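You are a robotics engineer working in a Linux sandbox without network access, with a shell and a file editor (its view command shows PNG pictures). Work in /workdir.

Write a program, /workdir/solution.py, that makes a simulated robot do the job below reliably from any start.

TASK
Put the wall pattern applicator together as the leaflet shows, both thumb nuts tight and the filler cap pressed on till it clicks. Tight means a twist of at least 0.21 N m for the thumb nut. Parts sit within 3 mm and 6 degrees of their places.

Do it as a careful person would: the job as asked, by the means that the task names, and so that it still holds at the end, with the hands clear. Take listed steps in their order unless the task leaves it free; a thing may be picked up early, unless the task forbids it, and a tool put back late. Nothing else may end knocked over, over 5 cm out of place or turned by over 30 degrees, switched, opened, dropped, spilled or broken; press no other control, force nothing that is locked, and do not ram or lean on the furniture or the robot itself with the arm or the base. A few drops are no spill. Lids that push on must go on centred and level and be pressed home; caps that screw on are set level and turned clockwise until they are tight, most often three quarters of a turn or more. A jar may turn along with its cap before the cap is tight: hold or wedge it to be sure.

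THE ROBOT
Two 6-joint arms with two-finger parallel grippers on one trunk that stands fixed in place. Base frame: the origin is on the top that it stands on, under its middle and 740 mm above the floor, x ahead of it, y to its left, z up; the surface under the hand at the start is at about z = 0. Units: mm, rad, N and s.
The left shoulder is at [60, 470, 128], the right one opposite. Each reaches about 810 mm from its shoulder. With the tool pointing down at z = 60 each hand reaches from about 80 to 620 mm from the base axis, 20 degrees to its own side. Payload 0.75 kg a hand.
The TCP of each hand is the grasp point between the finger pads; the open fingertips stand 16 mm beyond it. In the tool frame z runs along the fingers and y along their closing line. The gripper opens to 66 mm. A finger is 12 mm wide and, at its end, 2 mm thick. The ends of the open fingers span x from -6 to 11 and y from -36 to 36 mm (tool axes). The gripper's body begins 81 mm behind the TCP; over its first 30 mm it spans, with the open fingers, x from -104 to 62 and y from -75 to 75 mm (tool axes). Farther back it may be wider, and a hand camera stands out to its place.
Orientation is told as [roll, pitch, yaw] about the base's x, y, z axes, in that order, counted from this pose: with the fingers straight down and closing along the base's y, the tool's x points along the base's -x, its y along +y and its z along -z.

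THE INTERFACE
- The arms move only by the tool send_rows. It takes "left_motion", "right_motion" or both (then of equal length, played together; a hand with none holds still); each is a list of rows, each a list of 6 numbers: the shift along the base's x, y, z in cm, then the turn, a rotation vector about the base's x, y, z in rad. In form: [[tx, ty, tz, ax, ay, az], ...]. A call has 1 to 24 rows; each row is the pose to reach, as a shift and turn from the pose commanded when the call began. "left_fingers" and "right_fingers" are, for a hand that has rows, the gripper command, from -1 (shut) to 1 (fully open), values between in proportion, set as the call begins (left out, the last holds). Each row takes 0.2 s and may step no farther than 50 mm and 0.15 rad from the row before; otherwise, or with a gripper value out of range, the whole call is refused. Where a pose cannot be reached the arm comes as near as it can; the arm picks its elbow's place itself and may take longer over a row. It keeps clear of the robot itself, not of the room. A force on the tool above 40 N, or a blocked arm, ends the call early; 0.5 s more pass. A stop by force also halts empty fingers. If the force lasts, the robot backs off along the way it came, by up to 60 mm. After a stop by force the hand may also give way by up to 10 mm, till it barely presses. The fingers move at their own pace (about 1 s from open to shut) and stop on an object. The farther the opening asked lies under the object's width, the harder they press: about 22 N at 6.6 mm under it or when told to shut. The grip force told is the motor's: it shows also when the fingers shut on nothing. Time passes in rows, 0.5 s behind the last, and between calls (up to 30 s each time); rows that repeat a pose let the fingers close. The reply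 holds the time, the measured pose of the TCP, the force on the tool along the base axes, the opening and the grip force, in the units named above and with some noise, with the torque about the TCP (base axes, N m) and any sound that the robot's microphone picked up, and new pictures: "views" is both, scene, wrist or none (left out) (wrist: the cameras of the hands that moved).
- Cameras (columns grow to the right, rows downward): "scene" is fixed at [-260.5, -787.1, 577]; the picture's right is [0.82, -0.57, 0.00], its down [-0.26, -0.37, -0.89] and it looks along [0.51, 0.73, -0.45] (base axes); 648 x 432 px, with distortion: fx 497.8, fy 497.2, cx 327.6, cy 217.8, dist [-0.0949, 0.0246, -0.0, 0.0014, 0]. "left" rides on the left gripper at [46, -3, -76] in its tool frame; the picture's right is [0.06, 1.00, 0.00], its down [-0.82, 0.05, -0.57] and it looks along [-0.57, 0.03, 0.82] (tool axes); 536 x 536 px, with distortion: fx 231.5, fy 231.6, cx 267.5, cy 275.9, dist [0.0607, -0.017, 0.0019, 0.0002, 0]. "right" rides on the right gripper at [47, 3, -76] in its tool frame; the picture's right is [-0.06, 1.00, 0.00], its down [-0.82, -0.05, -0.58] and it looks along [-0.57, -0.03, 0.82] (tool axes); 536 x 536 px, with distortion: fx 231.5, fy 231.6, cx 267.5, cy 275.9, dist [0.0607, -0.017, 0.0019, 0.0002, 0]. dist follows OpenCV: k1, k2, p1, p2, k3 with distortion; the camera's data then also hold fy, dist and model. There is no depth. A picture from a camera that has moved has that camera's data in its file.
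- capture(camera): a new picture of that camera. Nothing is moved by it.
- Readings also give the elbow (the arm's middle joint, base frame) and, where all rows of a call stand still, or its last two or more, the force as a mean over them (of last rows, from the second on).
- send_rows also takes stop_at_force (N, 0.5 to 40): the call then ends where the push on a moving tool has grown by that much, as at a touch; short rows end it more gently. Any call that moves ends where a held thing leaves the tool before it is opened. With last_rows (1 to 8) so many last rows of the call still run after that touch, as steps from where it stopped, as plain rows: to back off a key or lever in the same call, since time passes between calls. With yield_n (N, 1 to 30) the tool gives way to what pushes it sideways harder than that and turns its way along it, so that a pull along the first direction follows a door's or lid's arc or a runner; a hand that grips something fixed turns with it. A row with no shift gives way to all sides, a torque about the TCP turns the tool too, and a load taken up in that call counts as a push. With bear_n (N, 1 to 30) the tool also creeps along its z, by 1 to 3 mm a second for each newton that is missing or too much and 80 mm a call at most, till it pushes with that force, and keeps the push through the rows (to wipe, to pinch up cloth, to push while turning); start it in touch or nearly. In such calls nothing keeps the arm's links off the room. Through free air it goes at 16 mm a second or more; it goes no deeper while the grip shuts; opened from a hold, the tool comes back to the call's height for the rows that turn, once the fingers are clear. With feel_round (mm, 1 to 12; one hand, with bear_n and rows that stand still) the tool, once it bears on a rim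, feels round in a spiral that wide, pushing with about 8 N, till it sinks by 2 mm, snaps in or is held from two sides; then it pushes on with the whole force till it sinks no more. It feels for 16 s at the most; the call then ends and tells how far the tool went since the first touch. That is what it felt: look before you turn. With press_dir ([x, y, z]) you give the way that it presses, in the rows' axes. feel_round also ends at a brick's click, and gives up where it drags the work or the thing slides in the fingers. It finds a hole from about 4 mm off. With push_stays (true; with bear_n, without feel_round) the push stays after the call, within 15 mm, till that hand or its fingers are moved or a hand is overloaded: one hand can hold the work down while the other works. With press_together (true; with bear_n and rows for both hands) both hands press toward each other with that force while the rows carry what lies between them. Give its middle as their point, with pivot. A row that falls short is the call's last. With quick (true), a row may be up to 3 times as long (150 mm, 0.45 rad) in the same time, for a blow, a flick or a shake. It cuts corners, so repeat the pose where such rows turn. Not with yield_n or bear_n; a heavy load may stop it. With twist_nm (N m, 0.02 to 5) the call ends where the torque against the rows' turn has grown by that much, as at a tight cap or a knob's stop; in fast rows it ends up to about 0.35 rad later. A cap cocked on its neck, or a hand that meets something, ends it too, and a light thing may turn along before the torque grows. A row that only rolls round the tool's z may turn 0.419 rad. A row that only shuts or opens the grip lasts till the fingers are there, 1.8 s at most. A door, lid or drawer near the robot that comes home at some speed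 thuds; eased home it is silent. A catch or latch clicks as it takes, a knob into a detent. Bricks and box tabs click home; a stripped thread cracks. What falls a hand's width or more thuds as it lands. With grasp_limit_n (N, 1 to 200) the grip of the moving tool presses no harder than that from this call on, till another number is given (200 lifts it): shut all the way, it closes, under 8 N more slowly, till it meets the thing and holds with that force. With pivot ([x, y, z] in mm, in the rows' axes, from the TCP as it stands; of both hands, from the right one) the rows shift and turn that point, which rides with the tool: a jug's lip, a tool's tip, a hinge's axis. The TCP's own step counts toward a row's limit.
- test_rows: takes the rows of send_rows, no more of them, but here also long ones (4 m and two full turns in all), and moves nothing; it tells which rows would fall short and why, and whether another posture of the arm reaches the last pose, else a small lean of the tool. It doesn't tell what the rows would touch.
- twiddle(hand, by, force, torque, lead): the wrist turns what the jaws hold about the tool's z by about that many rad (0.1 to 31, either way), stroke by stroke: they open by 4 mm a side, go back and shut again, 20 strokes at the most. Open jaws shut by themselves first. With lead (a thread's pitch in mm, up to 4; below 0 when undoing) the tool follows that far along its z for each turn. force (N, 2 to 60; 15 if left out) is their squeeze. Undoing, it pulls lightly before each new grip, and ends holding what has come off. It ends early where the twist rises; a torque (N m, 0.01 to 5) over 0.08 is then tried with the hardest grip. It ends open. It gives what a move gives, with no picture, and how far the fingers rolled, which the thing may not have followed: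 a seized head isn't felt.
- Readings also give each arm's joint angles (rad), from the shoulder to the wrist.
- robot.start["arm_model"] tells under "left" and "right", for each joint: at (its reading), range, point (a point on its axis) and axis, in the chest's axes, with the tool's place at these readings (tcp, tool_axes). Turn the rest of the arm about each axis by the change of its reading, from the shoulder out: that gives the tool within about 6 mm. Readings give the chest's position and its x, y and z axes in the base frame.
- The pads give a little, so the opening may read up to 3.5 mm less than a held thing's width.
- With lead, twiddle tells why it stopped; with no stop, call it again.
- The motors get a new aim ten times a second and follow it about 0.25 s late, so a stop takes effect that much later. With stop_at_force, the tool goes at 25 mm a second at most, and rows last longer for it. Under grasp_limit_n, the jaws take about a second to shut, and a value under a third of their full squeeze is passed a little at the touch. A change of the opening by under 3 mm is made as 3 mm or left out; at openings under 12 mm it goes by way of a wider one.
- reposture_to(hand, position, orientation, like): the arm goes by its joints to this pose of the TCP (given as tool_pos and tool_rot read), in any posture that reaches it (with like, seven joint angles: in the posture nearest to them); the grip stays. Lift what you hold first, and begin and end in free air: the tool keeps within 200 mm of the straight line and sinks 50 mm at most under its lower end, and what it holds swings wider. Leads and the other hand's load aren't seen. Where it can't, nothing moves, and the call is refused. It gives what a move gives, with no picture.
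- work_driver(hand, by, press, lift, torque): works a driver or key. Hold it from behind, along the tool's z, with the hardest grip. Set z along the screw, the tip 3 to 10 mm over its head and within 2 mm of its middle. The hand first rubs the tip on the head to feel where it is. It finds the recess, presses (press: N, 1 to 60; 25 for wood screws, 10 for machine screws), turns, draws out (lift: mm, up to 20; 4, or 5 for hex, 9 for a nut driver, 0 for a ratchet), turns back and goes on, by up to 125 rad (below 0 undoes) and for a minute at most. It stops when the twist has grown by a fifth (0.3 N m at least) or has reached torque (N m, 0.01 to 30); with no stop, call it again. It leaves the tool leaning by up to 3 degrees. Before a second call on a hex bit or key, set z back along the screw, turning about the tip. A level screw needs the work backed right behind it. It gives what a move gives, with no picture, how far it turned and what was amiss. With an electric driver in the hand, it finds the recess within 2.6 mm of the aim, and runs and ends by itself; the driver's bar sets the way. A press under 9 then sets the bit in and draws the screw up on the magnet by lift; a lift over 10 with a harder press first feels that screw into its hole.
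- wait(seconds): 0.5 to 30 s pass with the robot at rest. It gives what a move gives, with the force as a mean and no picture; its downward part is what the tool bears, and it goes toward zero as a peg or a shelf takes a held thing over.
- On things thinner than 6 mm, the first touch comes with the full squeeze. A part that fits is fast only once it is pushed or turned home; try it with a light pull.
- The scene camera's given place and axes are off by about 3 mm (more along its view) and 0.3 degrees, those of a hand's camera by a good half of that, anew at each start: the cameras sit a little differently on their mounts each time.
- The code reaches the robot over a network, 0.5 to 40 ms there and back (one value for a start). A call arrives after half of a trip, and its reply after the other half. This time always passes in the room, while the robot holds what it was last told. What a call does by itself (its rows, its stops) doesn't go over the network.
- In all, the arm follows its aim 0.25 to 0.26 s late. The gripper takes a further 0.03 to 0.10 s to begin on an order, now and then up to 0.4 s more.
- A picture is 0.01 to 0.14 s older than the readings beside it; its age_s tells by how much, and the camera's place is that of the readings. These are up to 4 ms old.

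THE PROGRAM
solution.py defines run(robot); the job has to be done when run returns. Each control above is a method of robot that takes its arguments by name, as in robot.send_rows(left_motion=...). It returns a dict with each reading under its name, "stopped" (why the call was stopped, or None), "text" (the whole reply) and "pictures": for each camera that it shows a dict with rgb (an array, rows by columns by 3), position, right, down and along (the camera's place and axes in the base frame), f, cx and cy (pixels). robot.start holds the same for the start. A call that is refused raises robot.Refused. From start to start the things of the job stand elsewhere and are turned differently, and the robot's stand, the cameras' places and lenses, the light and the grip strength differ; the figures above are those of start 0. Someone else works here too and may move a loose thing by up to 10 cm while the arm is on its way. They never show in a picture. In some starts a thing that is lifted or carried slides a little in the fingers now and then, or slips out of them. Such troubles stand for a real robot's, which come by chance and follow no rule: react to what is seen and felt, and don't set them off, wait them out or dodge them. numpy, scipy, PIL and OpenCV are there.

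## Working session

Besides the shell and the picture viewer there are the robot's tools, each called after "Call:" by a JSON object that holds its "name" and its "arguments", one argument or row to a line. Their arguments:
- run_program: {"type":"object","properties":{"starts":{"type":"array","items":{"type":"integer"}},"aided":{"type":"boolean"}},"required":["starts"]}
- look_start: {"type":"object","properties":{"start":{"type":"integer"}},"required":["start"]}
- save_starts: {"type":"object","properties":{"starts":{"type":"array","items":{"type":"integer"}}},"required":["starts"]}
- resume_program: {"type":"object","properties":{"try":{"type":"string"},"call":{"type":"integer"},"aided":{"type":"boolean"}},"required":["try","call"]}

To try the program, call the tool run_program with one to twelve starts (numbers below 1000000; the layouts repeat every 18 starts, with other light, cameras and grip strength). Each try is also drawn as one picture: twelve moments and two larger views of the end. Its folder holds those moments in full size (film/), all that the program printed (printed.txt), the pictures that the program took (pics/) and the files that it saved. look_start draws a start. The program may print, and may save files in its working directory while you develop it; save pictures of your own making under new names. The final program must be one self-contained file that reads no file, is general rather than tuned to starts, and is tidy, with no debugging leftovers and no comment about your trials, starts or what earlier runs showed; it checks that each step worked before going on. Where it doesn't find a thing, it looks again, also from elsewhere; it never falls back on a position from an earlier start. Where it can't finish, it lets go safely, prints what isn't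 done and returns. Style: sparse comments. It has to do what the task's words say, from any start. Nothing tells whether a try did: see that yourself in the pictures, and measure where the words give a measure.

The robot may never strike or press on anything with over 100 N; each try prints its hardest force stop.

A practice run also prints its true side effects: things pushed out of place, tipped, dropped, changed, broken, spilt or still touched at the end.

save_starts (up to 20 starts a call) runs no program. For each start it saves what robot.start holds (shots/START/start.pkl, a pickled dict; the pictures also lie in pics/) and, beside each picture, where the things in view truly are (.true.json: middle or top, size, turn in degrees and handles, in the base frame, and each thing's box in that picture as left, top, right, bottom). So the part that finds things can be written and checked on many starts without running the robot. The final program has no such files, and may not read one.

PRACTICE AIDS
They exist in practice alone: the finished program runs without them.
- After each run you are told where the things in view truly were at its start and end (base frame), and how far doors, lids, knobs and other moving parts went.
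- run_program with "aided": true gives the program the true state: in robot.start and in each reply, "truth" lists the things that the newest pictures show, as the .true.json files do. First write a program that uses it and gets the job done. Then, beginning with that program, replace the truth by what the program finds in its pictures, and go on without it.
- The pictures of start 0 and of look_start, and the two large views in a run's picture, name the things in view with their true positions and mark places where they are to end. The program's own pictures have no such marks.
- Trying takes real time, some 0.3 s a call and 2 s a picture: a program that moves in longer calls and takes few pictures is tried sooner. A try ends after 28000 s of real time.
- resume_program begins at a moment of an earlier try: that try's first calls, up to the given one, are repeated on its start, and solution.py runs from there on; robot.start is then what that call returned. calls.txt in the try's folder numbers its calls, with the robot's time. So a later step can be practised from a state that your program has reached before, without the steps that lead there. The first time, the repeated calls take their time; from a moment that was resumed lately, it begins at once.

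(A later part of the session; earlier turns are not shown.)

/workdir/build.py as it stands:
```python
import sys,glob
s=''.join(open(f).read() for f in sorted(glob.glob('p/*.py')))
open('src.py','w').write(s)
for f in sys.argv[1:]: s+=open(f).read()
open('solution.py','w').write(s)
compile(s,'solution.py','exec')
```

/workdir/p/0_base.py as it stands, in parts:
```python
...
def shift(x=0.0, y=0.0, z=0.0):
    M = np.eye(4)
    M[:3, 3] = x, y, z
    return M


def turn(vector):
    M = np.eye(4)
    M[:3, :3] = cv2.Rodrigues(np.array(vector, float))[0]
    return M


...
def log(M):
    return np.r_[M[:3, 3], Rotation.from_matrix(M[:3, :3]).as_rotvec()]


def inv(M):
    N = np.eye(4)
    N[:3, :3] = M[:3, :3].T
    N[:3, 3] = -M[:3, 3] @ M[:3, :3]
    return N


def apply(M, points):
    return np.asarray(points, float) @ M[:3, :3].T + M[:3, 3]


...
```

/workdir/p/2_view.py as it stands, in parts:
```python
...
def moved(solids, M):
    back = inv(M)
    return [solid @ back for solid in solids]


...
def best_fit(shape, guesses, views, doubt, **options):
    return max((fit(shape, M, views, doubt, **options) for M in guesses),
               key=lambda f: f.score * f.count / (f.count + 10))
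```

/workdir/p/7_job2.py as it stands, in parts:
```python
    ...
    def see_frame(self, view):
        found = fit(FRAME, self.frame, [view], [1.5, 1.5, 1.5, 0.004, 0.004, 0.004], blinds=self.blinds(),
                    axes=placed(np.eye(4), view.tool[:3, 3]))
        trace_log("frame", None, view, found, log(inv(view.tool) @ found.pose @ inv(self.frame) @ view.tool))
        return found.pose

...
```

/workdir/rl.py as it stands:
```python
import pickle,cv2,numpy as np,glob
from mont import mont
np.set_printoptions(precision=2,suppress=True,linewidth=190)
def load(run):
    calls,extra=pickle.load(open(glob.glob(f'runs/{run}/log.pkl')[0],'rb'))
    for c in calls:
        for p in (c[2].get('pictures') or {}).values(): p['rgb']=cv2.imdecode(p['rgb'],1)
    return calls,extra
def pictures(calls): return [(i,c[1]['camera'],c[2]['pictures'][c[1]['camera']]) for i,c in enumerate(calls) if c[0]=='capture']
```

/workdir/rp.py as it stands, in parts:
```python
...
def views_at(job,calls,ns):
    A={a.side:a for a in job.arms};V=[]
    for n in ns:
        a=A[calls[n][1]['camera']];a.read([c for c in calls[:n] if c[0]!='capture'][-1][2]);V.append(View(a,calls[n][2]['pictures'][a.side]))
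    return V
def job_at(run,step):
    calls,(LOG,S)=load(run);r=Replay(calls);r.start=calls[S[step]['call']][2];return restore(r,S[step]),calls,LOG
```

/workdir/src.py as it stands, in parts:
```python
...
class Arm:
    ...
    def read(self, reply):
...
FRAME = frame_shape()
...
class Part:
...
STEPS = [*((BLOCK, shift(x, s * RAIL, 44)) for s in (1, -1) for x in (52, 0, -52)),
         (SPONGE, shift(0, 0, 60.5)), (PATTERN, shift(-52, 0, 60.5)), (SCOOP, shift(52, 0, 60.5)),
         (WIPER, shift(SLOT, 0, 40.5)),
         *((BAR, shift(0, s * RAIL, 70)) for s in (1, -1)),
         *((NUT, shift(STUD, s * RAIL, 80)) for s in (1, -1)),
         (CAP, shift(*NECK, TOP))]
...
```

```bash
cd /workdir && cat p/7_job.py
```

```text
# ---------------------------------------------------------------- the job

STEPS = [*((BLOCK, shift(x, s * RAIL, 44)) for s in (1, -1) for x in (52, 0, -52)),
         (SPONGE, shift(0, 0, 60.5)), (PATTERN, shift(-52, 0, 60.5)), (SCOOP, shift(52, 0, 60.5)),
         (WIPER, shift(SLOT, 0, 40.5)),
         *((BAR, shift(0, s * RAIL, 70)) for s in (1, -1)),
         *((NUT, shift(STUD, s * RAIL, 80)) for s in (1, -1)),
         (CAP, shift(*NECK, TOP))]
SURVEY = [(-15, 260, 0), (35, 200, 0), (85, 240, 0), (88, 410, 0), (60, 400, 0), (52, 480, 25), (30, 480, 25),
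          (25, 400, 0), (5, 440, 25)]
FRAME_VIEWS = [(330, 10, 0, 0), (250, 15, -18, -50), (240, 0, 10, -100), (260, 35, 0, -20),
               (250, 15, 18, 50), (240, 0, -10, 100), (240, 20, 0, 150)]
Move = namedtuple("Move", "cost arm hold end")


def rest_pose(arm):
    return around_shoulder(arm, -25, 210, 300)


class Job:
    def __init__(self, robot):
        self.arms = [Arm(robot, side) for side in SIDE]
        self.parts = [Part(kind) for kind, _ in STEPS] + [Part(STAND)]
        self.frame, self.clutter, self.goal = None, [], (None, None)
        self.letdowns = []  # where a kind of part seemed to be and was not
        self.snags = []  # the arms' goals when something went wrong
        self.daring = 0  # by how many mm the hand may now come closer to other things

    def known(self, *but):
        return [part for part in self.parts if part.known and part not in but]

    def things(self, *but):
        fixed = [*ROBOT, (FRAME, self.frame), (SURROUNDINGS, self.frame)]
        return fixed + [(part.shape, part.pose) for part in self.known(*but)] + [(c, np.eye(4)) for c in self.clutter]

    def blinds(self, *but):
        return [solid for part in self.known(*but) for solid in moved(part.shape.solids, part.pose)]

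    # ---- getting to know the place

    def survey(self, arm):
        views = []
        for azimuth, radius, tilt in SURVEY:
            arm.swing(arm.solve(around_shoulder(arm, azimuth, radius, 300, tilt)), opening=66)
            views.append(arm.look())
        arm.swing(arm.solve(rest_pose(arm)))
        return views

    def prepare(self):
        for arm in self.arms:
            arm.swing(arm.solve(rest_pose(arm)), opening=66)
        survey, closer = [], []
        for arm in self.arms:
            survey += self.survey(arm)
            find_mount(arm, survey[-len(SURVEY):])
        for view in survey:
            view.update()
        rough = frame_outline(survey)
        if rough is None:
            raise Trouble("the frame is not to be seen")
        guesses = [rough @ turn(k * math.pi / 2 * Z) @ shift(-26) for k in range(4)]
        for arm in self.arms:
            for distance, tilt, lean, spin in FRAME_VIEWS:
                q = viewpoint(arm, rough[:3, 3] + TOP * Z, distance, tilt, lean, spin)
                if q is not None:
                    arm.swing(q)
                    closer.append(arm.look())
                    seen = sight_frame(closer[-1], guesses, len(arm.sightings) < 3)
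                    if seen is not None:
                        self.frame = calibrate(self.arms, seen if self.frame is None else self.frame)
                        guesses = [self.frame]
            arm.swing(arm.solve(rest_pose(arm)))
            arm.parked = True
            if len(arm.sightings) < 3:
                raise Trouble("the frame is not recognised")
        for view in survey:
            view.update()
            if view.shows(apply(self.frame, FRAME.points)).mean() > 0.5:
                sight_frame(view, guesses, False)
        self.frame = calibrate(self.arms, self.frame)
        for view in survey + closer:
            view.update()
        self.take_stock(Overview(survey + closer))

    def take_stock(self, overview):
        for kind in SPONGE, PATTERN, SCOOP, STAND, WIPER, BAR, CAP, NUT, BLOCK:
            self.identify([part for part in self.parts if part.kind is kind and not part.known], overview)
        self.clutter = overview.clutter(self.things())

    def identify(self, missing, overview, raised=()):
        """Gives the missing parts, all of one kind, the likeliest poses that no known part explains."""
        if not missing:
            return
        kind, blinds = missing[0].kind, moved(FRAME.solids, self.frame)
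        found = candidates(kind, len(missing), overview, (*kind.lifts, *raised), self.things(), blinds)
        for stand in self.known():
            if kind is WIPER and stand.kind is STAND:
                score, pose = recognise(kind, [stand.pose @ shift(z=5.5) @ kind.rests[0]], overview.views,
                                        blinds + moved(stand.shape.solids, stand.pose))
                found.append((score + 0.15, pose))
        found.sort(key=lambda pair: 0.15 * sum(k is kind and norm(at - pair[1][:3, 3]) < 20
                                               for k, at in self.letdowns) - pair[0])
        for merit, pose in found:
            others = [part for part in self.known() if part.kind is not STAND or kind is not WIPER]
            if missing and merit > 0.62 and not any(Part(kind, pose).meets(other) for other in others):
                part, *missing = missing
                part.pose, part.known = pose, True
                trace_log("found", kind.name, merit, part.middle, pose[2, :3], truth_near(part.middle))
                for shape in self.clutter:
                    shape.cloud = shape.cloud[norm(shape.cloud - part.middle, axis=1) > part.shape.radius + 12]

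    def seek(self, part):
        """Looks for a part round where it last was, then all over the table."""
        heights = (20, 45, 60, 85)
        if part.pose is not None:
            point, views = part.middle * [1, 1, 0], []
            arm = min(self.arms, key=lambda arm: norm(point - shoulder(arm.side)))
            for distance, tilt, lean, spin in (320, 0, 0, 0), (280, 10, -15, -70), (280, 10, 15, 70):
                q = viewpoint(arm, point, distance, tilt, lean, spin)
                if q is not None and room(arm.tool(q), 66, self.things()) > 20:
                    self.travel(arm, arm.tool(q), opening=66)
                    views.append(arm.look())
            if views:
                self.identify([part], Overview(views, point[:2], (240, 240)), heights)
        if not part.known:
            for arm in self.arms:
                self.park(arm)
            self.identify([part], Overview([view for arm in self.arms for view in self.survey(arm)]), heights)
        if not part.known:
            part.pose = None
            raise Trouble("it is nowhere to be seen")

    # ---- moving about

    def aloft(self, arm, tool, height):
        """Poses within reach above this one, with hand and load at that height; the nearest first."""
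        points = [*finger_corners(arm.width), PALM_CORNERS]
        if arm.load:
            points.append(apply(arm.held, arm.load.shape.cloud))
        M = shift(z=max(0, height - apply(tool, np.concatenate(points))[:, 2].min())) @ tool
        azimuth = heading(arm, tool[:3, 3])
        shifts = [shift(*turn((azimuth + a * DEG) * Z)[:3, 0] * back) for back in (10, 20, 35, 60, 90, 130)
                  for a in (180, 0, 120, -120)]
        return itertools.islice((S @ M for S in (np.eye(4), *shifts) if arm.solve(S @ M, 0.05) is not None), 8)

    def gap(self, arm, tool, things):
        """How far the hand and its load stay from the things, up to 15 mm."""
        least = min(15, room(tool, arm.width, things))
        if arm.load:
            points = apply(tool @ arm.held, arm.load.shape.cloud[::5])
            least = min(least, *(clearance(shape.solids, apply(inv(M), points))
                                 for shape, M in things if shape is not GUARD))
        return least

    def route(self, arm, goal):
        """Joint vectors that lead straight to a near goal, or else up, across and down to it."""
        things = self.things(arm.load) + [(OTHER_HAND, other.tool()) for other in self.arms if other is not arm]
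        start, dice = arm.tool(), np.random.default_rng(len(self.snags))

        def clear(path, *ends):
            least = min(self.gap(arm, M, things) for M in ends)
            return all(self.gap(arm, arm.tool(q), things) > min(least, 0.7 * least) - 0.5 - self.daring for q in path)

        def straight(a, b):
            try:
                path = arm.straight(a, b)
            except Trouble:
                return None
            return path if clear(arm.straight(a, b, 12), a, b) else None

        distance, angle = apart(start, goal)
        if distance < 110 and angle < 0.6 and not arm.load and (direct := straight(start, goal)):
            return direct
        for height in 108, 150, 210, 280:
            rise = next((path for up in self.aloft(arm, start, height) if (path := straight(start, up))), None)
            over = next((over for over in self.aloft(arm, goal, height) if straight(over, goal)), None)
            if rise is None or over is None:
                continue
            first, last = rise[-1], arm.solve(over, 0.07)
            for k in range(14):
                via = first + dice.random(6) * (last - first) + dice.normal([0, -0.2, 0.1, 0, 0, 0], [0.2] * 3 + [0] * 3)
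                across = arm.arc(first, via.clip(LOW, HIGH))[:-2] + arm.arc(via.clip(LOW, HIGH), last) if k else arm.arc(first, last)
                lowest = min(arm.tool(q)[2, 3] for q in across)
                if lowest > min(arm.tool(first)[2, 3], over[2, 3]) - 20 and clear(across, arm.tool(first), over):
                    return rise[:-2] + across[:-1] + arm.straight(over, goal)
        raise Trouble("there is no clear way")

    def park(self, arm):
        if not arm.parked:
            arm.follow(self.route(arm, rest_pose(arm)))
            arm.parked = True

    def travel(self, arm, goal, **options):
        for other in self.arms:
            if other is not arm and not other.load:
                self.park(other)
        path = self.route(arm, goal)
        arm.parked = False
        arm.follow(path, **options)

    # ---- planning

    def effort(self, arm, tool):
        """The arm's strain at this pose, and more where something like it went wrong before."""
        cost = strain(arm, tool)
        gaps = [apart(tool, M) for other, M in self.snags if other is arm and cost is not None]
        return cost and cost + 1.5 * sum(distance < 40 and angle < 0.15 for distance, angle in gaps)

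    def moves(self, choice, ends):
        """Every way of either arm to use one of these holds at one of these poses, easiest first."""
        tools = [(hold, end, end @ hold.pose) for hold in choice for end in ends]
        found = [Move(cost + hold.cost, arm, hold, end) for hold, end, tool in tools
                 if tool[2, 2] < -0.55 and abs(tool[2, 1]) < 0.65
                 for arm in self.arms if (cost := self.effort(arm, tool)) is not None]
        return sorted(found, key=lambda move: move.cost)

    def roomy(self, part, move, seated=False):
        tool, things = move.end @ move.hold.pose, self.things(part)
        if seated:
            return passable(shift(z=part.kind.loose) @ tool, move.hold.width + 3, things, 0, 0.5)
        return passable(tool, move.hold.width + 8, things, table_under(part, move.end), 1 - self.daring)

    def takes(self, part):
        """The moves that could pick the part up; an arm that is already there keeps its way."""
        found = []
        for move in self.moves(part.kind.holds, [part.pose]):
            distance, angle = apart(move.arm.tool(), part.pose @ move.hold.pose)
            found.append(move._replace(cost=move.cost + min(0.5, distance / 1000 + angle)))
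        return sorted(found, key=lambda move: move.cost)

    def straight_in(self, part, takes, puts, limit):
        """The easiest move that both picks the part up and seats it, or None."""
        take = {(move.arm, id(move.hold)): move for move in takes}
        pairs = [(take[put.arm, id(put.hold)], put) for put in puts if (put.arm, id(put.hold)) in take]
        blocked = set()
        for first, put in sorted(pairs, key=lambda pair: pair[0].cost + pair[1].cost):
            if first.cost + put.cost - put.hold.cost < limit and id(put.hold) not in blocked:
                if not self.roomy(part, first):
                    blocked.add(id(put.hold))
                elif self.roomy(part, put, True):
                    return put
        return None

    def some(self, part, moves, count, seated=False):
        return list(itertools.islice((move for move in moves if self.roomy(part, move, seated)), count))

    def places(self, part, rest):
        """Poses for the part on free table that lies well within both arms' reach."""
        cloud = np.concatenate([apply(M, shape.cloud) for shape, M in self.things(part)])
        taken, outline = KDTree(cloud[cloud[:, 2] < 120, :2]), apply(rest, part.shape.cloud[::3])
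        grid = sorted(itertools.product(range(80, 460, 20), range(-340, 341, 20)), key=lambda p: math.hypot(p[0] - 170, p[1]))
        spots, poses = [], []
        for spot in grid:
            if len(spots) < 16 and math.hypot(*spot) > 115 and all(math.dist(spot, other) > 35 for other in spots):
                turned = (shift(*spot) @ turn(yaw * DEG * Z) for yaw in range(0, 360, 30))
                free = [M @ rest for M in turned if taken.query(apply(M, outline)[:, :2])[0].min() > 20]
                spots += [spot] * bool(free)
                poses += free
        return poses

    def relay(self, part, takes, puts):
        """The move to a free place from which the part is easier to seat, turning it upright on the way."""
        def usable(hold, rest):
            tool = rest @ hold.pose
            return tool[2, 2] < -0.55 and abs(tool[2, 1]) < 0.55 and room(tool, hold.width + 8, [], table_under(part, rest)) > 1

        kind = part.kind
        for level, rest in enumerate(kind.steady):
            if level and rest[2, 2] < part.pose[2, 2] - 0.5:
                break
            firsts = self.some(part, (move for move in takes if usable(move.hold, rest)), 10)
            seconds = self.some(part, puts, 6, True) if level == 0 else [
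                Move(hold.cost, arm, hold, None) for hold in kind.holds for arm in self.arms if usable(hold, rest)
                and any(usable(hold, other) for other in kind.steady if other[2, 2] > rest[2, 2] + 0.5)][:12]
            options = []
            for pose in self.places(part, rest) if firsts else []:
                both = [[move._replace(cost=move.cost + cost, end=pose) for move in moves
                         if (cost := self.effort(move.arm, pose @ move.hold.pose)) is not None] for moves in (firsts, seconds)]
                if all(both):
                    options.append([min(moves, key=lambda move: move.cost) for moves in both])
            for pair in sorted(options, key=lambda pair: pair[0].cost + pair[1].cost):
                if all(self.roomy(part, move) and room(move.end @ move.hold.pose, 66, ROBOT, -np.inf) > 25
                       for move in pair):
                    return pair[0]
        return None

    def meeting(self, part, takes, puts):
        """The moves of the two arms that pass the wiper from one to the other."""
        takes, puts, options = self.some(part, takes, 8), self.some(part, puts, None, True), []
        pairs = [(take.cost + put.cost - min(gap, 45) / 15, take, put) for take in takes for put in puts
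                 if take.arm is not put.arm and (gap := room(take.hold.pose, 66, [(OTHER_HAND, put.hold.pose)], -np.inf)) > 20]
        for x, y, yaw, roll in itertools.product((220, 300), (-100, 0, 100), range(0, 360, 20), (-45, 45)):
            pose, known = shift(x, y, 190) @ turn(yaw * DEG * Z) @ turn(roll * DEG * Y), {}
            for cost, *pair in pairs:
                for move in pair:
                    if id(move) not in known:
                        known[id(move)] = self.effort(move.arm, pose @ move.hold.pose)
                costs = [known[id(move)] for move in pair]
                if None not in costs:
                    options.append((cost + sum(costs) + 2 * max(costs), pose, *pair))
        for _, pose, take, put in sorted(options, key=lambda option: option[0]):
            if all(room(pose @ move.hold.pose @ shift(z=-back), 66, self.things(part)) > 30
                   for move in (take, put) for back in (0, 90)):
                return take._replace(end=pose), put
        return None, None

    def plan(self, part, puts, relays):
        """The next move with the part, and the move that seats it if that can follow without setting it down."""
        takes = self.takes(part)
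        easy = [move for move in takes if relays or move.cost - move.hold.cost < 3]
        move = put = self.straight_in(part, easy, puts, 5.5)
        if move is None and part.kind is not WIPER and relays < 3:
            move = self.relay(part, takes, puts)
        if move is None:
            move = put = self.straight_in(part, takes, puts, 12)
        if move is None and part.kind is WIPER:
            return self.meeting(part, takes, puts)
        return move, put

    def overlook(self, part):
        """An arm and a pose of its tool from which to have a closer look at the part."""
        tools = [(arm, placed(outward(heading(arm, part.middle), tilt * DEG), part.middle + 15 * Z))
                 for arm in self.arms for tilt in (-30, 0, 25, 50)]
        tools = [(cost + 3 * (room(tool, 66, ROBOT, -np.inf) < 5), arm, tool) for arm, tool in tools
                 if (cost := self.effort(arm, tool)) is not None]
        if not tools:
            self.doubt(part)
            raise Trouble("it is out of reach")
        return min(tools, key=lambda option: option[0])[1:]
```

```bash
cd /workdir && cat p/7_job2.py p/8_run.py dev0.py dev1.py
```

```text
    # ---- handling

    def sight(self, arm, part, tool):
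        """Measures the part from two places on the way down to it."""
        sides = ((50, 30), (50, -30), (50, 0)) if part.kind.long else ((0, 60), (0, -60), (50, 0), (-50, 0))
        aside = [shift(z=65) @ tool @ shift(x, y, -back) for back in (15, 60) for x, y in (*sides, (0, 0))]
        above = [shift(z=z) @ tool @ shift(z=-back) for z, back in ((35, 0), (30, 15), (50, 0), (50, 30))]
        self.goal, views = (arm, tool), []
        for poses, least in (aside, 15), (above, 6):
            for M in [M for M in poses if arm.solve(M) is not None and room(M, 66, self.things()) > least][:3]:
                with suppress(Trouble):
                    self.travel(arm, M, opening=66)
                    views.append(arm.look())
                    break
        if not views:
            raise Trouble("there is no room for the hand")
        found = measure(part, views, self.blinds(part))
        last = fit(part.shape, found.pose, views[-1:], [0.5] * 3 + [0.01] * 3, (1.5,), self.blinds(part))
        trace_log("pick", part, views[-1], found, log(inv(part.pose) @ found.pose))
        trace_log("last", last.score, last.count, found.pose[:3, 3], truth_near(apply(found.pose, part.shape.middle)))
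        if found.score < 0.5 or last.score < 0.4:
            self.doubt(part)
            raise Trouble("it is not where it was")
        part.pose = found.pose

    def doubt(self, part):
        part.known = False
        self.letdowns.append((part.kind, part.pose[:3, 3]))

    def pick(self, arm, part, hold, offered=False):
        tool, things, table = part.pose @ hold.pose, self.things(part), table_under(part, part.pose)
        self.goal, way = (arm, tool), way_out(tool)
        openings = [44] if offered else [min(66, hold.width + more) for more in (16, 12, 8)]
        opening = max(openings, key=lambda width: min(4, round(room(tool, width, things, table), 1)))
        above = (apply(part.pose, part.shape.cloud) @ way).max() - apply(tool, TIPS) @ way
        above = 22 if offered else min(above, 24) + 3 if opening < hold.width + 16 else 12
        arm.grip(opening)
        self.travel(arm, shift(*max(28, above + 8) * way) @ tool)
        arm.line(shift(*(above + 5) * way) @ tool, 10)
        miss = arm.align(shift(*above * way) @ tool, PADS, 0.8)
        edgewise = hold.width > 40 and part.kind is WIPER  # the thin blade is caught only with the tips on the table
        arm.slide(-(above + miss @ way + 6 * edgewise) * way)
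        if edgewise:
            arm.relax()
        for k in range(0 if edgewise else 3):
            lag = (apply(arm.tool(), PADS) - apply(tool, PADS)) @ way
            if k == 2 and lag > 4:
                raise Trouble("the fingers do not get down to it")
            if k < 2 and lag > 1.2:
                arm.slide(-min(lag, 4) * way)
        arm.grip(0)
        trace_log("gripped", arm.width, arm.squeeze, log(inv(tool) @ arm.tool()), arm.force)
        if not hold.width - 4 < arm.width < hold.width + 2:
            arm.grip(opening)
            raise Trouble("the grip missed")
        slip = log(shift(*-PADS) @ inv(arm.tool()) @ tool @ shift(*PADS)) * [1, 0, not edgewise, 0, 1, 0]
        arm.load, arm.hold, arm.origin = part, hold, part.pose
        arm.held = shift(*PADS) @ exp(slip) @ shift(*-PADS) @ inv(hold.pose)

    def see_load(self, arm, view):
        """Measures how the part sits in the fingers; it may have slid down a little."""
        part, across, up = arm.load, view.tool[:3, 1], way_out(view.tool)
        pads = shift(*apply(view.tool, (2, 0, 11)))
        pads[:3, :3] = np.c_[np.cross(across, up), across, up]
        options = dict(blinds=moved(FRAME.solids, self.frame), axes=pads)
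        guess = view.tool @ arm.held
        found = fit(part.shape, guess, [view], [0.4, 0.2, 0.4, 0.006, 0.015, 0.006], (3, 2, 1.5), **options)
        if found.score < 0.8 or part.kind.long:
            aside, swing = ((0,), 0.04) if part.kind.long else ((-2.5, 0, 2.5), 0.07)
            slides = [pads @ shift(x, 0, z) @ turn(k * swing * Y) @ inv(pads) @ guess
                      for x in aside for z in (2, 0, -2.5, -5) for k in (-1, 0, 1)]
            other = best_fit(part.shape, slides, [view], [0.3 * len(aside), 0.2, 1.5, 0.006, 0.04, 0.006], **options)
            trace_log("slide?", part, view, other, log(inv(pads) @ other.pose @ inv(guess) @ pads))
            if other.score > found.score + 0.1 and other.count > 0.9 * found.count:
                found = other
        trace_log("load", part, view, found, log(inv(pads) @ found.pose @ inv(guess) @ pads))
        arm.held = inv(view.tool) @ found.pose
        part.pose = found.pose

    def see_frame(self, view):
        found = fit(FRAME, self.frame, [view], [1.5, 1.5, 1.5, 0.004, 0.004, 0.004], blinds=self.blinds(),
                    axes=placed(np.eye(4), view.tool[:3, 3]))
        trace_log("frame", None, view, found, log(inv(view.tool) @ found.pose @ inv(self.frame) @ view.tool))
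        return found.pose

    def release(self, arm, gap):
        arm.load = None
        arm.grip(arm.hold.width + gap)
        arm.withdraw(30)

    def let_down(self, arm, ground):
        """Lowers the load until something bears it, at that level or below, and lets go."""
        part = arm.load
        for _ in range(100):
            before = part.pose[2, 3]
            arm.slide(-2.5 * Z)
            bottom = apply(part.pose, part.shape.cloud)[:, 2].min()
            if bottom < -7 or before - part.pose[2, 3] < 1.2 and (bottom < ground or arm.force[2] > 14):
                break
        trace_log("put", bottom, arm.force)
        arm.relax()
        self.release(arm, 12)

    def put_down(self, arm, pose):
        part = arm.load
        self.goal = arm, pose @ inv(arm.held)
        self.travel(arm, shift(z=20) @ pose @ inv(arm.held))
        self.see_load(arm, arm.look())
        arm.line(shift(z=8) @ pose @ inv(arm.held), 10)
        self.let_down(arm, apply(pose, part.shape.cloud)[:, 2].min() + 4)
        part.pose = placed(pose, (*part.pose[:2, 3], pose[2, 3]))

    def hand_over(self, giver, pose, taker, hold):
        part = giver.load
        self.goal = giver, pose @ inv(giver.held)
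        self.travel(giver, pose @ inv(giver.held))
        self.see_load(giver, giver.look())
        tool = part.pose @ hold.pose
        self.goal = taker, tool
        self.travel(taker, tool @ shift(30, 0, -90), opening=66)
        views = [taker.look()]
        taker.line(tool @ shift(z=-35))
        views.append(taker.look())
        guesses = [part.pose @ shift(x, y, z) for x, y, z in itertools.product((-4, 0, 4), (-4, 0, 4), (-2, 2))]
        found = best_fit(part.shape, guesses, views, [4, 4, 2, 0.03, 0.1, 0.03], axes=part.pose @ shift(z=30),
                         blinds=moved(finger_solids(giver.width), giver.tool()))
        trace_log("offered", part, views[-1], found, log(inv(part.pose) @ found.pose))
        trace_log("true", part.middle, truth_near(part.middle))
        if found.score > 0.5:
            part.pose = found.pose
        self.pick(taker, part, hold, offered=True)
        giver.load = taker.origin = None
        giver.grip(66)
        giver.withdraw(60, -giver.tool()[:3, 2])
        taker.withdraw(30)

    def fetch(self, part, seat):
        """Takes the part in a grip that suits its seat; returns the arm and the seat as turned for that grip."""
        puts = self.moves(part.kind.grips, [self.frame @ seat @ twin for twin in part.kind.twins])
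        sighted, relays, daring = None, 0, self.daring
        for _ in range(14):
            if not part.known:
                self.seek(part)
            for self.daring in range(daring, 5, 2):
                move, put = self.plan(part, puts, relays)
                if move:
                    break
            if move is None and sighted:
                self.doubt(part)
                raise Trouble("there is no way to hold it")
            arm, tool = (move.arm, part.pose @ move.hold.pose) if move else self.overlook(part)
            trace_log("plan", part.kind.name, move is put, arm.side, tool[2, :3], *([move.cost, move.end[:3, 3], move.end[2, :3]] if move else []))
            distance, angle = apart(sighted[1], tool) if sighted and sighted[0] is arm else (np.inf, 0)
            if distance > 25 or angle > 0.6:
                self.sight(arm, part, tool)
                sighted = arm, tool
                continue
            self.pick(arm, part, move.hold)
            arm.withdraw(25)
            if put is None:
                self.put_down(arm, move.end)
                sighted, relays = None, relays + 1
                continue
            if put is not move:
                self.hand_over(arm, move.end, put.arm, put.hold)
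            return put.arm, inv(self.frame) @ put.end
        raise Trouble("there is no way to bring it")

    # ---- putting parts in

    def line_up(self, arm, seat):
        """Brings the load above its seat and returns that seat as seen from there."""
        height = arm.load.kind.entry
        self.goal = arm, self.frame @ seat @ inv(arm.held)
        self.travel(arm, shift(z=height + 14) @ self.frame @ seat @ inv(arm.held))
        view = arm.look()
        self.see_load(arm, view)
        goal = self.see_frame(view) @ seat
        arm.line(shift(z=height + 7) @ goal @ inv(arm.held), 10)
        return goal

    def insert(self, arm, seat):
        """Gets the load started in its seat and returns where that seat is."""
        part, entry = arm.load, arm.load.kind.entry

        def entered():
            trace_log("entered", log(inv(goal) @ part.pose) * [1, 1, 1, 57, 57, 57], arm.force)
            off = (inv(goal) @ part.pose)[:3, 3]
            return off[2] < entry - 2.8 and norm(off[:2]) < 7

        step = 3.5 if part.kind in ROLLERS else 1.3
        for k, offset in enumerate([(0, 0), (0, 0), (0, step), (0, -step), (1.3, 0), (-1.3, 0)]):
            if k % 4 == 0:
                goal = self.line_up(arm, seat)
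            miss = arm.align(goal @ shift(*offset, entry + 2.5) @ inv(arm.held), arm.held[:3, 3],
                             angle=min(0.02, 0.5 / part.shape.radius))
            trace_log("aligned", miss, log(inv(goal) @ part.pose)[3:] / DEG)
            arm.slide(-(7.5 + miss[2]) * Z)
            if entered():
                return goal
            arm.slide(-3 * Z)
            if entered():
                return goal
            if part.kind in (WIPER, BAR) or k in (1, 5) and part.kind not in ROLLERS:
                arm.send([arm.command] * 2, bear_n=6, feel_round=4, press_dir=[0, 0, -1])
                trace_log("felt", log(inv(goal) @ part.pose) * [1, 1, 1, 57, 57, 57], arm.force, say(arm))
                if entered():
                    return goal
            arm.line(shift(z=entry + 7) @ goal @ inv(arm.held), 10)
        raise Trouble("it does not go in")

    def rub(self, arm, goal, sway):
        """Moves the load to and fro along its length, so that an end that rests on the frame drops in."""
        start = shift(z=-2) @ goal @ inv(arm.held)
        path = [arm.solve(shift(*k * sway / 3 * goal[:3, 1]) @ start, 0.07)
                for k in (0, 1, 2, 3, 3, 1, -1, -2, -3, -3, -1, 0, 0)]
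        arm.follow([arm.q if q is None else q for q in path])
        trace_log("rubbed", log(inv(goal) @ arm.load.pose) * [1, 1, 1, 57, 57, 57], arm.force)

    def sink(self, arm, goal):
        part = arm.load

        def height():
            return part.pose[2, 3] - goal[2, 3] - part.kind.loose

        arm.slide(-max(0, height()) * Z)
        trace_log("sunk", log(inv(goal) @ part.pose) * [1, 1, 1, 57, 57, 57], arm.force)
        if part.kind in ROLLERS:
            self.rub(arm, goal, 3)
        for _ in range(2):
            if height() > 1.5:
                arm.slide(-3 * Z)
                trace_log("more", log(inv(goal) @ part.pose) * [1, 1, 1, 57, 57, 57], arm.force)
        if height() > 2.5 and part.kind in (*ROLLERS, WIPER):
            self.rub(arm, goal, 7)
        arm.relax()

    def screw_down(self, arm, seat, goal):
        """Runs the nut down its stud stroke by stroke, then tightens it."""
        nut, width, way = arm.load, arm.hold.width, SIDE[arm.side]
        arm.slide(-5 * Z)
        arm.load, nut.pose, turned, torque, met = None, goal, 0, 0.32, False
        for _ in range(20):
            start = arm.q[5]
            if met:
                torque, met = max(0.24, torque - 0.02), False
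                tight = arm.tighten(torque)
                trace_log("tight", torque, say(arm), apply(inv(goal) @ arm.tool(), TIPS), truth_near(nut.middle))
                if tight:
                    return
            else:
                try:
                    arm.roll(2.7 - way * start, 0.4 if turned < 27 else 0.23, twist_nm=0.12)
                except Trouble:
                    met, nut.fast = True, turned > 6
            turned += abs(arm.q[5] - start)
            trace_log("stroke", turned, apply(inv(goal) @ arm.tool(), TIPS), arm.width, met, arm.stopped)
            if met or turned < 6:
                arm.relax()
            arm.grip(width + 12)
            arm.roll((-1.0 if met else -2.7) - way * arm.q[5], 0.4)
            if met or norm(apply(inv(goal) @ arm.tool(), TIPS)[:2]) > 2:
                self.regrip(arm, goal)
            arm.grip(0)
            if arm.width < width - 4:
                self.release(arm, 12)
                self.locate(arm, nut, seat)
                self.regrip(arm, goal)
                arm.grip(0)
        raise Trouble("the nut does not get tight")

    def regrip(self, arm, goal):
        """Sets the open fingers upright round the nut."""
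        upright = placed(turn(np.cross(arm.tool()[:3, 2], -Z)) @ arm.tool(), goal[:3, 3] + 24 * Z)
        if apart(arm.tool(), upright)[0] > 6:
            arm.line(shift(z=25) @ placed(upright, (*arm.tool()[:2, 3], upright[2, 3])), 10)
            arm.line(shift(z=20) @ upright, 10)
            arm.line(shift(z=4) @ upright, 10)
        arm.align(upright, PADS, 0.7)

    def press_home(self, arm, cap, seat):
        """Presses on the middle of the cap with the shut fingertips until it clicks."""
        clicks = arm.clicks
        for _ in range(4):
            self.locate(arm, cap, seat)
            top = apply(cap.pose, (0, 0, 16))
            ways = [placed(outward(heading(arm, top), tilt * DEG), top) @ shift(*-FINGER[1]) for tilt in (15, 25, 35)]
            tool = next((M for M in ways if (cost := strain(arm, M)) is not None and cost < 2), ways[-1])
            self.travel(arm, shift(z=20) @ tool, opening=0)
            arm.align(shift(z=5) @ tool, FINGER[1])
            with suppress(Trouble):
                arm.slide(-7 * Z)
                while arm.clicks == clicks and arm.force[2] < 37 and apply(arm.tool(), FINGER[1])[2] > top[2] - 9:
                    arm.play([arm.aim() + arm.spring(FINGER[1], -4 * Z)] * 3)
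                    trace_log("press", apply(arm.tool(), FINGER[1]) - top, arm.force, say(arm))
            cap.fast = arm.clicks > clicks
            arm.relax()
            arm.withdraw(35)
            arm.grip(66)
            if cap.fast:
                return
        raise Trouble("the cap does not click")

    def locate(self, arm, part, seat, within=12.0):
        """Looks, if need be from several sides, whether the part is at its seat; returns how far above it."""
        start, views, leans = arm.tool(), [], (-0.07, 0, 0.07) if part.kind is WIPER else (0,)
        blinds = moved(FRAME.solids, self.frame) + self.blinds(part)
        for aside in 0, 45, -45:
            if aside:
                with suppress(Trouble):
                    self.travel(arm, shift(z=30) @ start @ shift(30 * part.kind.long, aside), opening=66)
            views.append(arm.look())
            if not aside:
                goal = self.see_frame(views[0]) @ seat
            guesses = [goal @ shift(z=z + 8) @ turn(lean * Y) @ shift(z=-8) for z in (0, 3, 6, 9) for lean in leans]
            found = best_fit(part.shape, guesses, views, [0.6, 0.6, 4, 0.03, 0.03, 0.02], blinds=blinds)
            height = found.pose[2, 3] - goal[2, 3]
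            trace_log("seen", part, views[-1], found, log(inv(goal) @ found.pose))
            if found.score > (0.7 if part.kind.long and not aside else 0.5) and -4 < height < within:
                break
        trace_log("truth", truth_near(apply(goal, part.shape.middle)))
        part.pose = found.pose
        if found.score < 0.45:
            part.known = part.fast = False
            raise Trouble("it is not at its place")
        return height

    def seat(self, part, seat):
        arm, seat = self.fetch(part, seat)
        goal = self.insert(arm, seat)
        if part.kind is NUT:
            self.screw_down(arm, seat, goal)
        else:
            self.sink(arm, goal)
        self.release(arm, 6)
        if part.kind is CAP:
            self.press_home(arm, part, seat)
        if self.locate(arm, part, seat, 3.5) > 3.5:
            raise Trouble("it is not all the way down")
        part.pose, part.seated = self.frame @ seat, True

    def mount(self, kind, seat):
        """Puts a part of that kind into the seat, trying again after a mishap."""
        point, self.snags = apply(self.frame @ seat, (0, 0, 0)), []
        for attempt in range(8):
            loose = [part for part in self.parts if part.kind is kind and not part.seated]
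            part = min(loose, key=lambda part: (part.known, norm(part.middle - point) if part.known else 0))
            self.daring = min(4, max(0, attempt - 1))
            try:
                return self.seat(part, seat)
            except Trouble as trouble:
                trace_log("TROUBLE", kind.name, trouble)
                if attempt == 7 or part.fast:
                    raise
                self.snags.append(self.goal)
                self.empty_hands()

    def empty_hands(self):
        """Backs the hands out and sets down what they hold."""
        for arm in sorted(self.arms, key=lambda arm: arm.load is not None):
            with suppress(Trouble):
                if not arm.parked:
                    arm.relax()
                    if not arm.load:
                        arm.grip(min(66, arm.width + 8))
                    if self.gap(arm, arm.tool(), self.things(arm.load)) < 15:
                        arm.withdraw(35)
            if arm.load:
                self.set_aside(arm)

    def set_aside(self, arm):
        """Sets the load down on free table, else where it came from, else right below."""
        part = arm.load
        rest = max(part.kind.rests, key=lambda M: -(M @ inv(arm.held))[2, 2] + 0.3 * M[2, 2])
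        free, back = self.places(part, rest), [] if arm.origin is None else [arm.origin]
        for poses in (back, free) if part.kind in ROLLERS else (free, back):
            for move in self.some(part, (move for move in self.moves([arm.hold], poses) if move.arm is arm), 2):
                with suppress(Trouble):
                    if arm.load:
                        self.put_down(arm, move.end)
        if arm.load:
            with suppress(Trouble):
                self.let_down(arm, 4)
            with suppress(Trouble):
                if arm.load:
                    self.release(arm, 12)
            part.known = False


def run(robot):
    job, done = Job(robot), 0
    try:
        job.prepare()
        for kind, seat in STEPS:
            job.mount(kind, seat)
            done += 1
    except Trouble as trouble:
        print(f"Stopped: {trouble}. Not done:", ", ".join(kind.name for kind, _ in STEPS[done:]))
        job.empty_hands()
    for arm in job.arms:
        if job.frame is not None:
            with suppress(Trouble):
                job.park(arm)


import pickle, traceback
np.set_printoptions(precision=2, suppress=True, linewidth=170)
class Tap:
    """records every call"""
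    def __init__(s, robot):
        s.r = robot; s.start = robot.start; s.Refused = robot.Refused; s.calls = [('start', {}, s.strip(robot.start))]
    def strip(s, d):
        d = dict(d)
        if d.get('pictures'): d['pictures'] = {k: {**v, 'rgb': cv2.imencode('.png', v['rgb'])[1]} for k, v in d['pictures'].items()}
        return d
    def __getattr__(s, name):
        def f(**kw):
            r = getattr(s.r, name)(**kw); s.calls.append((name, kw, s.strip(r)))
            if (r.get('t') or 0) > LIMIT[0]: raise RuntimeError('dev time limit')
            return r
        return f
LIMIT = [1700]; LOG = []; TAP = [None]; TXT = []; SNAPS = {}
def trace_log(tag, *a):
    n = len(TAP[0].calls) - 1 if TAP[0] else 0
    if len(a) > 2 and isinstance(a[1], View):
        part, v, f = a[:3]
        LOG.append((n, tag, part.kind.name if part else 'frame', v.arm.side, v.tool, v.pose, v.width, f.pose))
        a = (part.kind.name if part else '', 'score %.2f/%d' % (f.score, f.count), *[x * [1, 1, 1, 57.3, 57.3, 57.3] for x in a[3:]])
    TXT.append(' '.join([str(n), tag] + [('%.2f' % x if isinstance(x, float) else str(x)) for x in a]))
KINDS = {'bearing block': BLOCK, 'keeper bar': BAR, 'paint wiper': WIPER, 'thumb nut': NUT, 'filler cap': CAP, 'pattern roller': PATTERN, 'sponge roller': SPONGE, 'scoop roller': SCOOP}
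def say(arm): return [l for l in arm.text.split('\n') if not l.startswith(('left_', 'right_', 'chest', 'left j', 'right j', 't:'))]
def truth_near(point):
    T = [c[2]['truth'] for c in TAP[0].calls if 'truth' in c[2]][-32:] if TAP[0] else []
    for some in T[::-1]:
        t = min(some, key=lambda t: norm(np.array(t['centre']) - point), default=None)
        if t and norm(np.array(t['centre']) - point) < 25: return '%s %s yaw %s tilt %s' % (t['name'], t['centre'], t['yaw'], t['tilt'])
def snapshot(job):
    return dict(frame=job.frame.tolist(), parts=[(None if p.pose is None else p.pose.tolist(), p.known, p.seated) for p in job.parts],
                arms=[dict(fix=a.fix.tolist(), mount=a.mount.tolist(), command=a.command.tolist(), parked=a.parked) for a in job.arms],
                clutter=[c.cloud.astype(int).tolist() for c in job.clutter])
def restore(robot, S):
    job = Job.__new__(Job); job.frame = np.array(S['frame']); job.arms = []; job.letdowns = []; job.snags = []; job.goal = (None, None); job.clutter = []; job.daring = 0
    job.parts = [Part(kind) for kind, _ in STEPS] + [Part(STAND)]
    for p, (M, known, seated) in zip(job.parts, S['parts']): p.pose, p.known, p.seated = None if M is None else np.array(M), known, seated
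    for c in S['clutter']:
        if c: job.clutter.append(Shape(1)); job.clutter[-1].cloud = np.array(c, float)
    for side, A in zip(SIDE, S['arms']):
        a = Arm.__new__(Arm); a.robot, a.side, a.clicks, a.origin = robot, side, 0, None; a.read(robot.start); a.checks = 2; a.sightings = []; a.load = a.hold = a.held = None
        a.fix, a.mount, a.command, a.parked = np.array(A['fix']), np.array(A['mount']), np.array(A['command']), A['parked']; job.arms.append(a)
    return job
_mount = Job.mount
def mount(job, kind, seat):
    C = TAP[0].calls; n = max(k for k, c in enumerate(C) if c[0] not in ('capture', 'test_rows')); step = next(k for k, s in enumerate(STEPS) if s[1] is seat)
    SNAPS[step] = dict(snapshot(job), call=n, step=step); trace_log('STEP', step, kind.name, 't', C[n][2]['t'])
    return _mount(job, kind, seat)
Job.mount = mount
def logged(main):
    def run(robot):
        robot = TAP[0] = Tap(robot)
        try: main(robot)
        except Exception: trace_log('CRASH', traceback.format_exc())
        finally: open('log.txt', 'w').write('\n'.join(TXT) + '\n'); pickle.dump((robot.calls, (LOG, SNAPS)), open('log.pkl', 'wb'))
    return run
run = logged(run)
def main(robot):
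    job = Job(robot); job.prepare()
    for kind, seat in STEPS:
        try: job.mount(kind, seat)
        except Trouble as e: print('FAILED', kind.name, e); trace_log('FAILED', kind.name, e); job.empty_hands()
    for arm in job.arms: job.park(arm)
run = logged(main)
```

```bash
cd /workdir && cat m12.py rp.py sub.py; ls runs | tail -20; free -m
```

```text
from rp import *
import re
ims=[]
for run in '027_start198 027_start205 027_start206 027_start207 027_start210 027_start212'.split():
    ns=[int(l.split()[0]) for l in open(f'runs/{run}/log.txt') if 'seen wiper' in l][:3]
    job,calls,LOG=job_at(run,9);V=views_at(job,calls,ns);part=job.parts[9]
    blinds=moved(FRAME.solids,job.frame)+job.blinds(part)
    goal=job.see_frame(V[0])@STEPS[9][1]
    for k in range(1,len(V)+1):
        G=[shift(z=z)@goal@shift(z=8)@turn(a*Y)@shift(z=-8) for z in (0,3,6,9) for a in (-.07,0,.07)]
        f=best_fit(part.shape,G,V[:k],[.6,.6,4,.03,.03,.02],blinds=blinds)
        print(run,k,'%.2f/%d'%(f.score,f.count),log(inv(goal)@f.pose)*[1,1,1,57,57,57])
    if run[-3:] in('205','212'):
      for v in V[1:]:
        im=cv2.resize((255*(v.rgb[:330,:,::-1]/255)**.6).astype('u1'),None,fx=1.4,fy=1.4)
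        for p in trace(v,part.shape,f.pose,blinds)[1]: cv2.circle(im,tuple((p*1.4).round().astype(int)),1,(0,0,255),-1)
        ims.append(im)
mont(ims,'v/a.png',2)
from rl import *
import src,time,os
exec(open('dev0.py').read(),src.__dict__)
from src import *
class Replay:
    """replays a log; motion calls are matched loosely: jump to the reading before the next capture"""
    Refused=KeyError
    def __init__(s,calls): s.calls=calls[:1];s.all=calls;s.start=calls[0][2];s.n=0
    def nextcap(s): return next((n for n in range(s.n+1,len(s.all)) if s.all[n][0]=='capture'),len(s.all))
    def send_rows(s,**kw):
        side='left' if 'left_motion' in kw else 'right';n=s.nextcap()
        return [c for c in s.all[:n] if c[0]!='capture'][-1][2]
    def capture(s,**kw):
        s.n=s.nextcap();s.calls=s.all[:s.n+1];assert s.all[s.n][1]==kw;return s.all[s.n][2]
def views_at(job,calls,ns):
    A={a.side:a for a in job.arms};V=[]
    for n in ns:
        a=A[calls[n][1]['camera']];a.read([c for c in calls[:n] if c[0]!='capture'][-1][2]);V.append(View(a,calls[n][2]['pictures'][a.side]))
    return V
def job_at(run,step):
    calls,(LOG,S)=load(run);r=Replay(calls);r.start=calls[S[step]['call']][2];return restore(r,S[step]),calls,LOG
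def sub(f,old,new):
    s=open(f).read();assert s.count(old)==1,(s.count(old),old);open(f,'w').write(s.replace(old,new))
024_start16
024_start3
024_start5
024_start9
025_start0
025_start1
025_start5
026_start3
027_start198
027_start199
027_start200
027_start201
027_start202
027_start203
027_start205
027_start206
027_start207
027_start210
027_start212
027_start214
               total        used        free      shared  buff/cache   available
Mem:            3984         329        3691          13         175        3655
Swap:              0           0           0
```

```bash
cd /workdir && python3 build.py dev0.py dev1.py && cat > m21.py <<'E'
from rp import *
for run in '027_start198 027_start200 027_start205 027_start206 027_start207 027_start210 027_start212'.split():
    L=open(f'runs/{run}/log.txt').read().split('\n')
    for step,name in (6,'sponge'),(7,'pattern'),(8,'scoop'):
        ns=[int(l.split()[0]) for l in L if 'seen '+name in l][:3]
        if not ns: continue
        job,calls,LOG=job_at(run,step);V=views_at(job,calls,ns);part=job.parts[step]
        blinds=moved(FRAME.solids,job.frame)+job.blinds(part)
        goal=job.see_frame(V[0])@STEPS[step][1];out=''
        for k in range(1,len(V)+1):
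            G=[goal@shift(z=z) for z in (0,3,6,9)]
            f=best_fit(part.shape,G,V[:k],[.6,.6,4,.03,.03,.02],blinds=blinds)
            out+=' | %.2f/%d %s'%(f.score,f.count,(log(inv(goal)@f.pose)*[1,1,1,57,57,57]).round(1))
        print(run,name,out)
E
python3 m21.py 2>&1 | tail -30
```

```text
027_start198 sponge  | 0.98/59 [ 0.2  0.3  1.   0.1  0.  -0.1]
027_start198 pattern  | 0.64/70 [ 0.6 -0.3  0.1  0.2  0.  -0.2]
027_start198 scoop  | 0.90/58 [ 0.7  0.1  1.  -0.2  0.   0.2]
027_start205 sponge  | 0.92/75 [-0.1 -0.2  0.3  0.   0.   0.1]
027_start205 pattern  | 0.81/74 [ 0.7 -0.2 -0.4  0.2 -0.   0. ]
027_start205 scoop  | 0.93/59 [ 0.1 -0.   2.1  0.2  0.   0.2]
027_start206 sponge  | 0.98/60 [ 0.4  0.2  0.5  0.  -0.  -0.1]
027_start206 pattern  | 0.66/67 [ 0.3  0.3  0.1 -0.  -0.  -0. ]
027_start206 scoop  | 0.88/58 [-0.3  0.4  3.5  1.1  0.  -0.2] | 0.71/190 [-0.2  1.   3.1  0.5 -0.   0.1] | 0.67/332 [-0.3  1.4  3.   0.2  0.   0.2]
027_start207 sponge  | 0.93/60 [ 0.2  0.3  1.2  0.1  0.  -0. ]
027_start207 pattern  | 0.71/62 [-0.5  0.2  1.   0.  -0.   0.1]
027_start207 scoop  | 0.50/54 [-1.3 -0.   5.4  0.1 -0.   0.1] | 0.35/144 [-1.1 -0.1  6.1  0.2 -0.   0.1] | 0.24/235 [-1.4 -0.1  3.6 -0.8 -0.  -0.3]
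027_start210 sponge  | 0.98/61 [-0.2 -0.1  0.7 -0.4  0.   0.1]
027_start210 pattern  | 0.73/73 [ 0.2 -0.4 -0.7 -0.2 -0.  -0. ]
027_start210 scoop  | 0.95/57 [-0.3  0.1  2.   0.3  0.  -0.1]
027_start212 sponge  | 0.98/59 [-0.5  0.2  0.5  0.1  0.  -0.1]
027_start212 pattern  | 0.71/68 [ 0.1  0.1 -0.4  0.3 -0.   0.2]
027_start212 scoop  | 0.88/60 [ 0.  -0.2  0.4 -0.3  0.   0.1]
```

```bash
cd /workdir && cat > m21.py <<'E'
from rp import *
for step,name in (6,'sponge'),(7,'pattern'),(8,'scoop'),(9,'wiper'),(10,'keeper'),(11,'keeper'):
  for run in '027_start198 027_start205 027_start206 027_start207 027_start210 027_start212'.split():
        T=open(f'runs/{run}/log.txt').read()
        if f'STEP {step} ' not in T: continue
        L=T.split(f'STEP {step} ')[1].split('STEP')[0].split('TROUBLE')[0].split('\n')
        ns=[int(l.split()[0]) for l in L if 'seen '+name in l][:3]
        if not ns: continue
        job,calls,LOG=job_at(run,step);V=views_at(job,calls,ns);part=Part(STEPS[step][0])
        blinds=moved(FRAME.solids,job.frame)+job.blinds()
        goal=job.see_frame(V[0])@STEPS[step][1];out=''
        ax=0.07*Y if step==9 else .05*X if step<9 else 0*X
        for k in range(1,len(V)+1):
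            G=[goal@shift(z=z+8)@turn(a*ax)@shift(z=-8) for z in (0,3,6,9) for a in (-1,0,1)]
            f=best_fit(part.shape,G,V[:k],[.6,.6,4,.03,.03,.02],blinds=blinds)
            c=part.shape.cloud
            out+=' | %.2f/%d z%.1f max%.1f'%(f.score,f.count,(f.pose-goal)[2,3],(apply(f.pose,c)-apply(goal,c))[:,2].max())
        print(run,name,out)
E
python3 m21.py 2>&1 | tail -40
```

```text
027_start198 sponge  | 0.98/59 z1.0 max1.3
027_start205 sponge  | 0.92/75 z0.3 max0.3
027_start206 sponge  | 1.00/59 z0.6 max0.7
027_start207 sponge  | 0.95/60 z1.3 max1.7
027_start210 sponge  | 0.98/61 z0.7 max1.6
027_start212 sponge  | 0.98/59 z0.4 max0.6
027_start198 pattern  | 0.64/70 z0.1 max0.5
027_start205 pattern  | 0.82/74 z-0.4 max-0.4
027_start206 pattern  | 0.73/67 z-0.1 max-0.0
027_start207 pattern  | 0.71/62 z1.0 max1.0
027_start210 pattern  | 0.75/73 z-0.8 max-0.1
027_start212 pattern  | 0.71/68 z-0.4 max0.3
027_start198 scoop  | 0.90/58 z1.0 max1.4
027_start205 scoop  | 0.93/59 z2.2 max2.7
027_start206 scoop  | 0.92/59 z1.4 max1.6 | 0.76/188 z3.3 max4.8 | 0.68/331 z3.0 max3.4
027_start207 scoop  | 0.69/49 z11.1 max16.6 | 0.37/142 z9.8 max17.5 | 0.28/240 z10.1 max17.8
027_start210 scoop  | 0.95/57 z2.1 max3.0
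027_start212 scoop  | 0.88/60 z0.4 max0.9
027_start198 wiper  | 0.84/87 z-0.2 max0.6 | 0.58/213 z0.3 max1.2 | 0.59/354 z2.7 max3.4
027_start206 wiper  | 0.86/93 z0.0 max0.2 | 0.81/263 z0.9 max1.1
027_start207 wiper  | 0.55/120 z1.1 max1.7 | 0.34/251 z12.0 max12.8 | 0.32/450 z0.8 max1.4
027_start210 wiper  | 0.83/96 z-3.4 max-2.2 | 0.56/221 z-2.1 max-1.6
027_start212 wiper  | 0.85/98 z-0.3 max0.3 | 0.69/224 z0.2 max0.8 | 0.60/373 z0.6 max1.2
027_start198 keeper  | 0.60/125 z9.8 max13.2
027_start205 keeper  | 0.94/116 z-1.2 max-0.5
027_start206 keeper  | 0.93/120 z-1.3 max-0.3
027_start210 keeper  | 1.00/108 z-0.4 max-0.2
027_start212 keeper  | 0.99/110 z-1.9 max-1.5
027_start198 keeper  | 0.94/160 z1.3 max3.0
027_start205 keeper  | 0.98/118 z-0.9 max-0.5
027_start206 keeper  | 0.94/110 z-2.0 max-0.7
027_start210 keeper  | 0.92/119 z0.5 max0.8
027_start212 keeper  | 0.97/126 z-1.2 max-0.8
```

```bash
cd /workdir && awk '/STEP 10 /,/STEP 11 /' runs/027_start198/log.txt | cut -c1-220
```

```text
419 STEP 10 keeper bar t 895.20
419 plan keeper bar True left [-0.5   0.01 -0.87] 0.83 [312.94 183.7   70.  ] [0. 0. 1.]
426 pick keeper bar score 0.96/240 [ 0.95  0.24  1.95  0.35 -0.07 -0.11]
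426 last 0.96 122 [ 294.94 -159.36    1.91] keeper bar [299.0, -157.0, 5.0] yaw -165.0 tilt 0
426 plan keeper bar True left [-0.5   0.   -0.87] 0.83 [312.94 183.7   70.  ] [0. 0. 1.]
435 gripped 18.90 33.20 [-0.4  -6.74 -0.87  0.   -0.01  0.  ] [-1.2  2.5  5.5]
438 slide? keeper bar score 0.94/107 [ 0.31  0.   -0.22  0.   -0.32  0.08]
438 load keeper bar score 0.93/107 [ 0.15 -0.   -0.08 -0.   -0.3   0.09]
438 frame  score 0.00/0 [-0.  0. -0. -0. -0.  0.]
441 aligned [ 0.29 -0.24  0.28] [-0.03  0.05  0.07]
442 entered [-1.67  0.98 19.91  0.35  0.64 -0.14] [-1.8  0.6  8.5]
443 entered [-1.98  1.43 17.33  0.34  0.88 -0.24] [ 0.3 -0.1  7.8]
444 felt [-0.27  0.37  0.84  0.44  6.8   0.19] [0.3 0.4 3.2] ['the left tool went since the first touch: [-3.8, 0.7, -17.3]', 'stopped in row 2 (left hand): it sank and bears again, or is held from two sides; the command
444 entered [-0.27  0.37  0.84  0.44  6.8   0.19] [0.3 0.4 3.2]
445 sunk [-0.13  0.41  0.83  0.53  6.69  0.24] [-1.   1.2  1.5]
449 frame  score 1.00/2 [ 0.42  0.01  0.25 -0.    0.03  0.  ]
449 seen keeper bar score 0.97/105 [ 0.36  0.65  1.12 -0.59  0.1   0.45]
449 truth keeper bar [315.0, 186.0, 75.0] yaw -89.0 tilt 0
449 STEP 11 keeper bar t 964.00
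```

```bash
cd /workdir && python3 sh.py 027_start198 438 449 -c 2 -s 500 2>&1 | tail -3; grep -h " frame " runs/027_start*/log.txt | awk '{print $4}' | awk -F/ '{print int($2/20)*20}' | sort -n | uniq -c
```

```text
      9 0
      7 20
     13 40
     14 60
     13 80
     35 100
     36 120
     27 140
     19 160
      9 180
     16 200
      1 220
```

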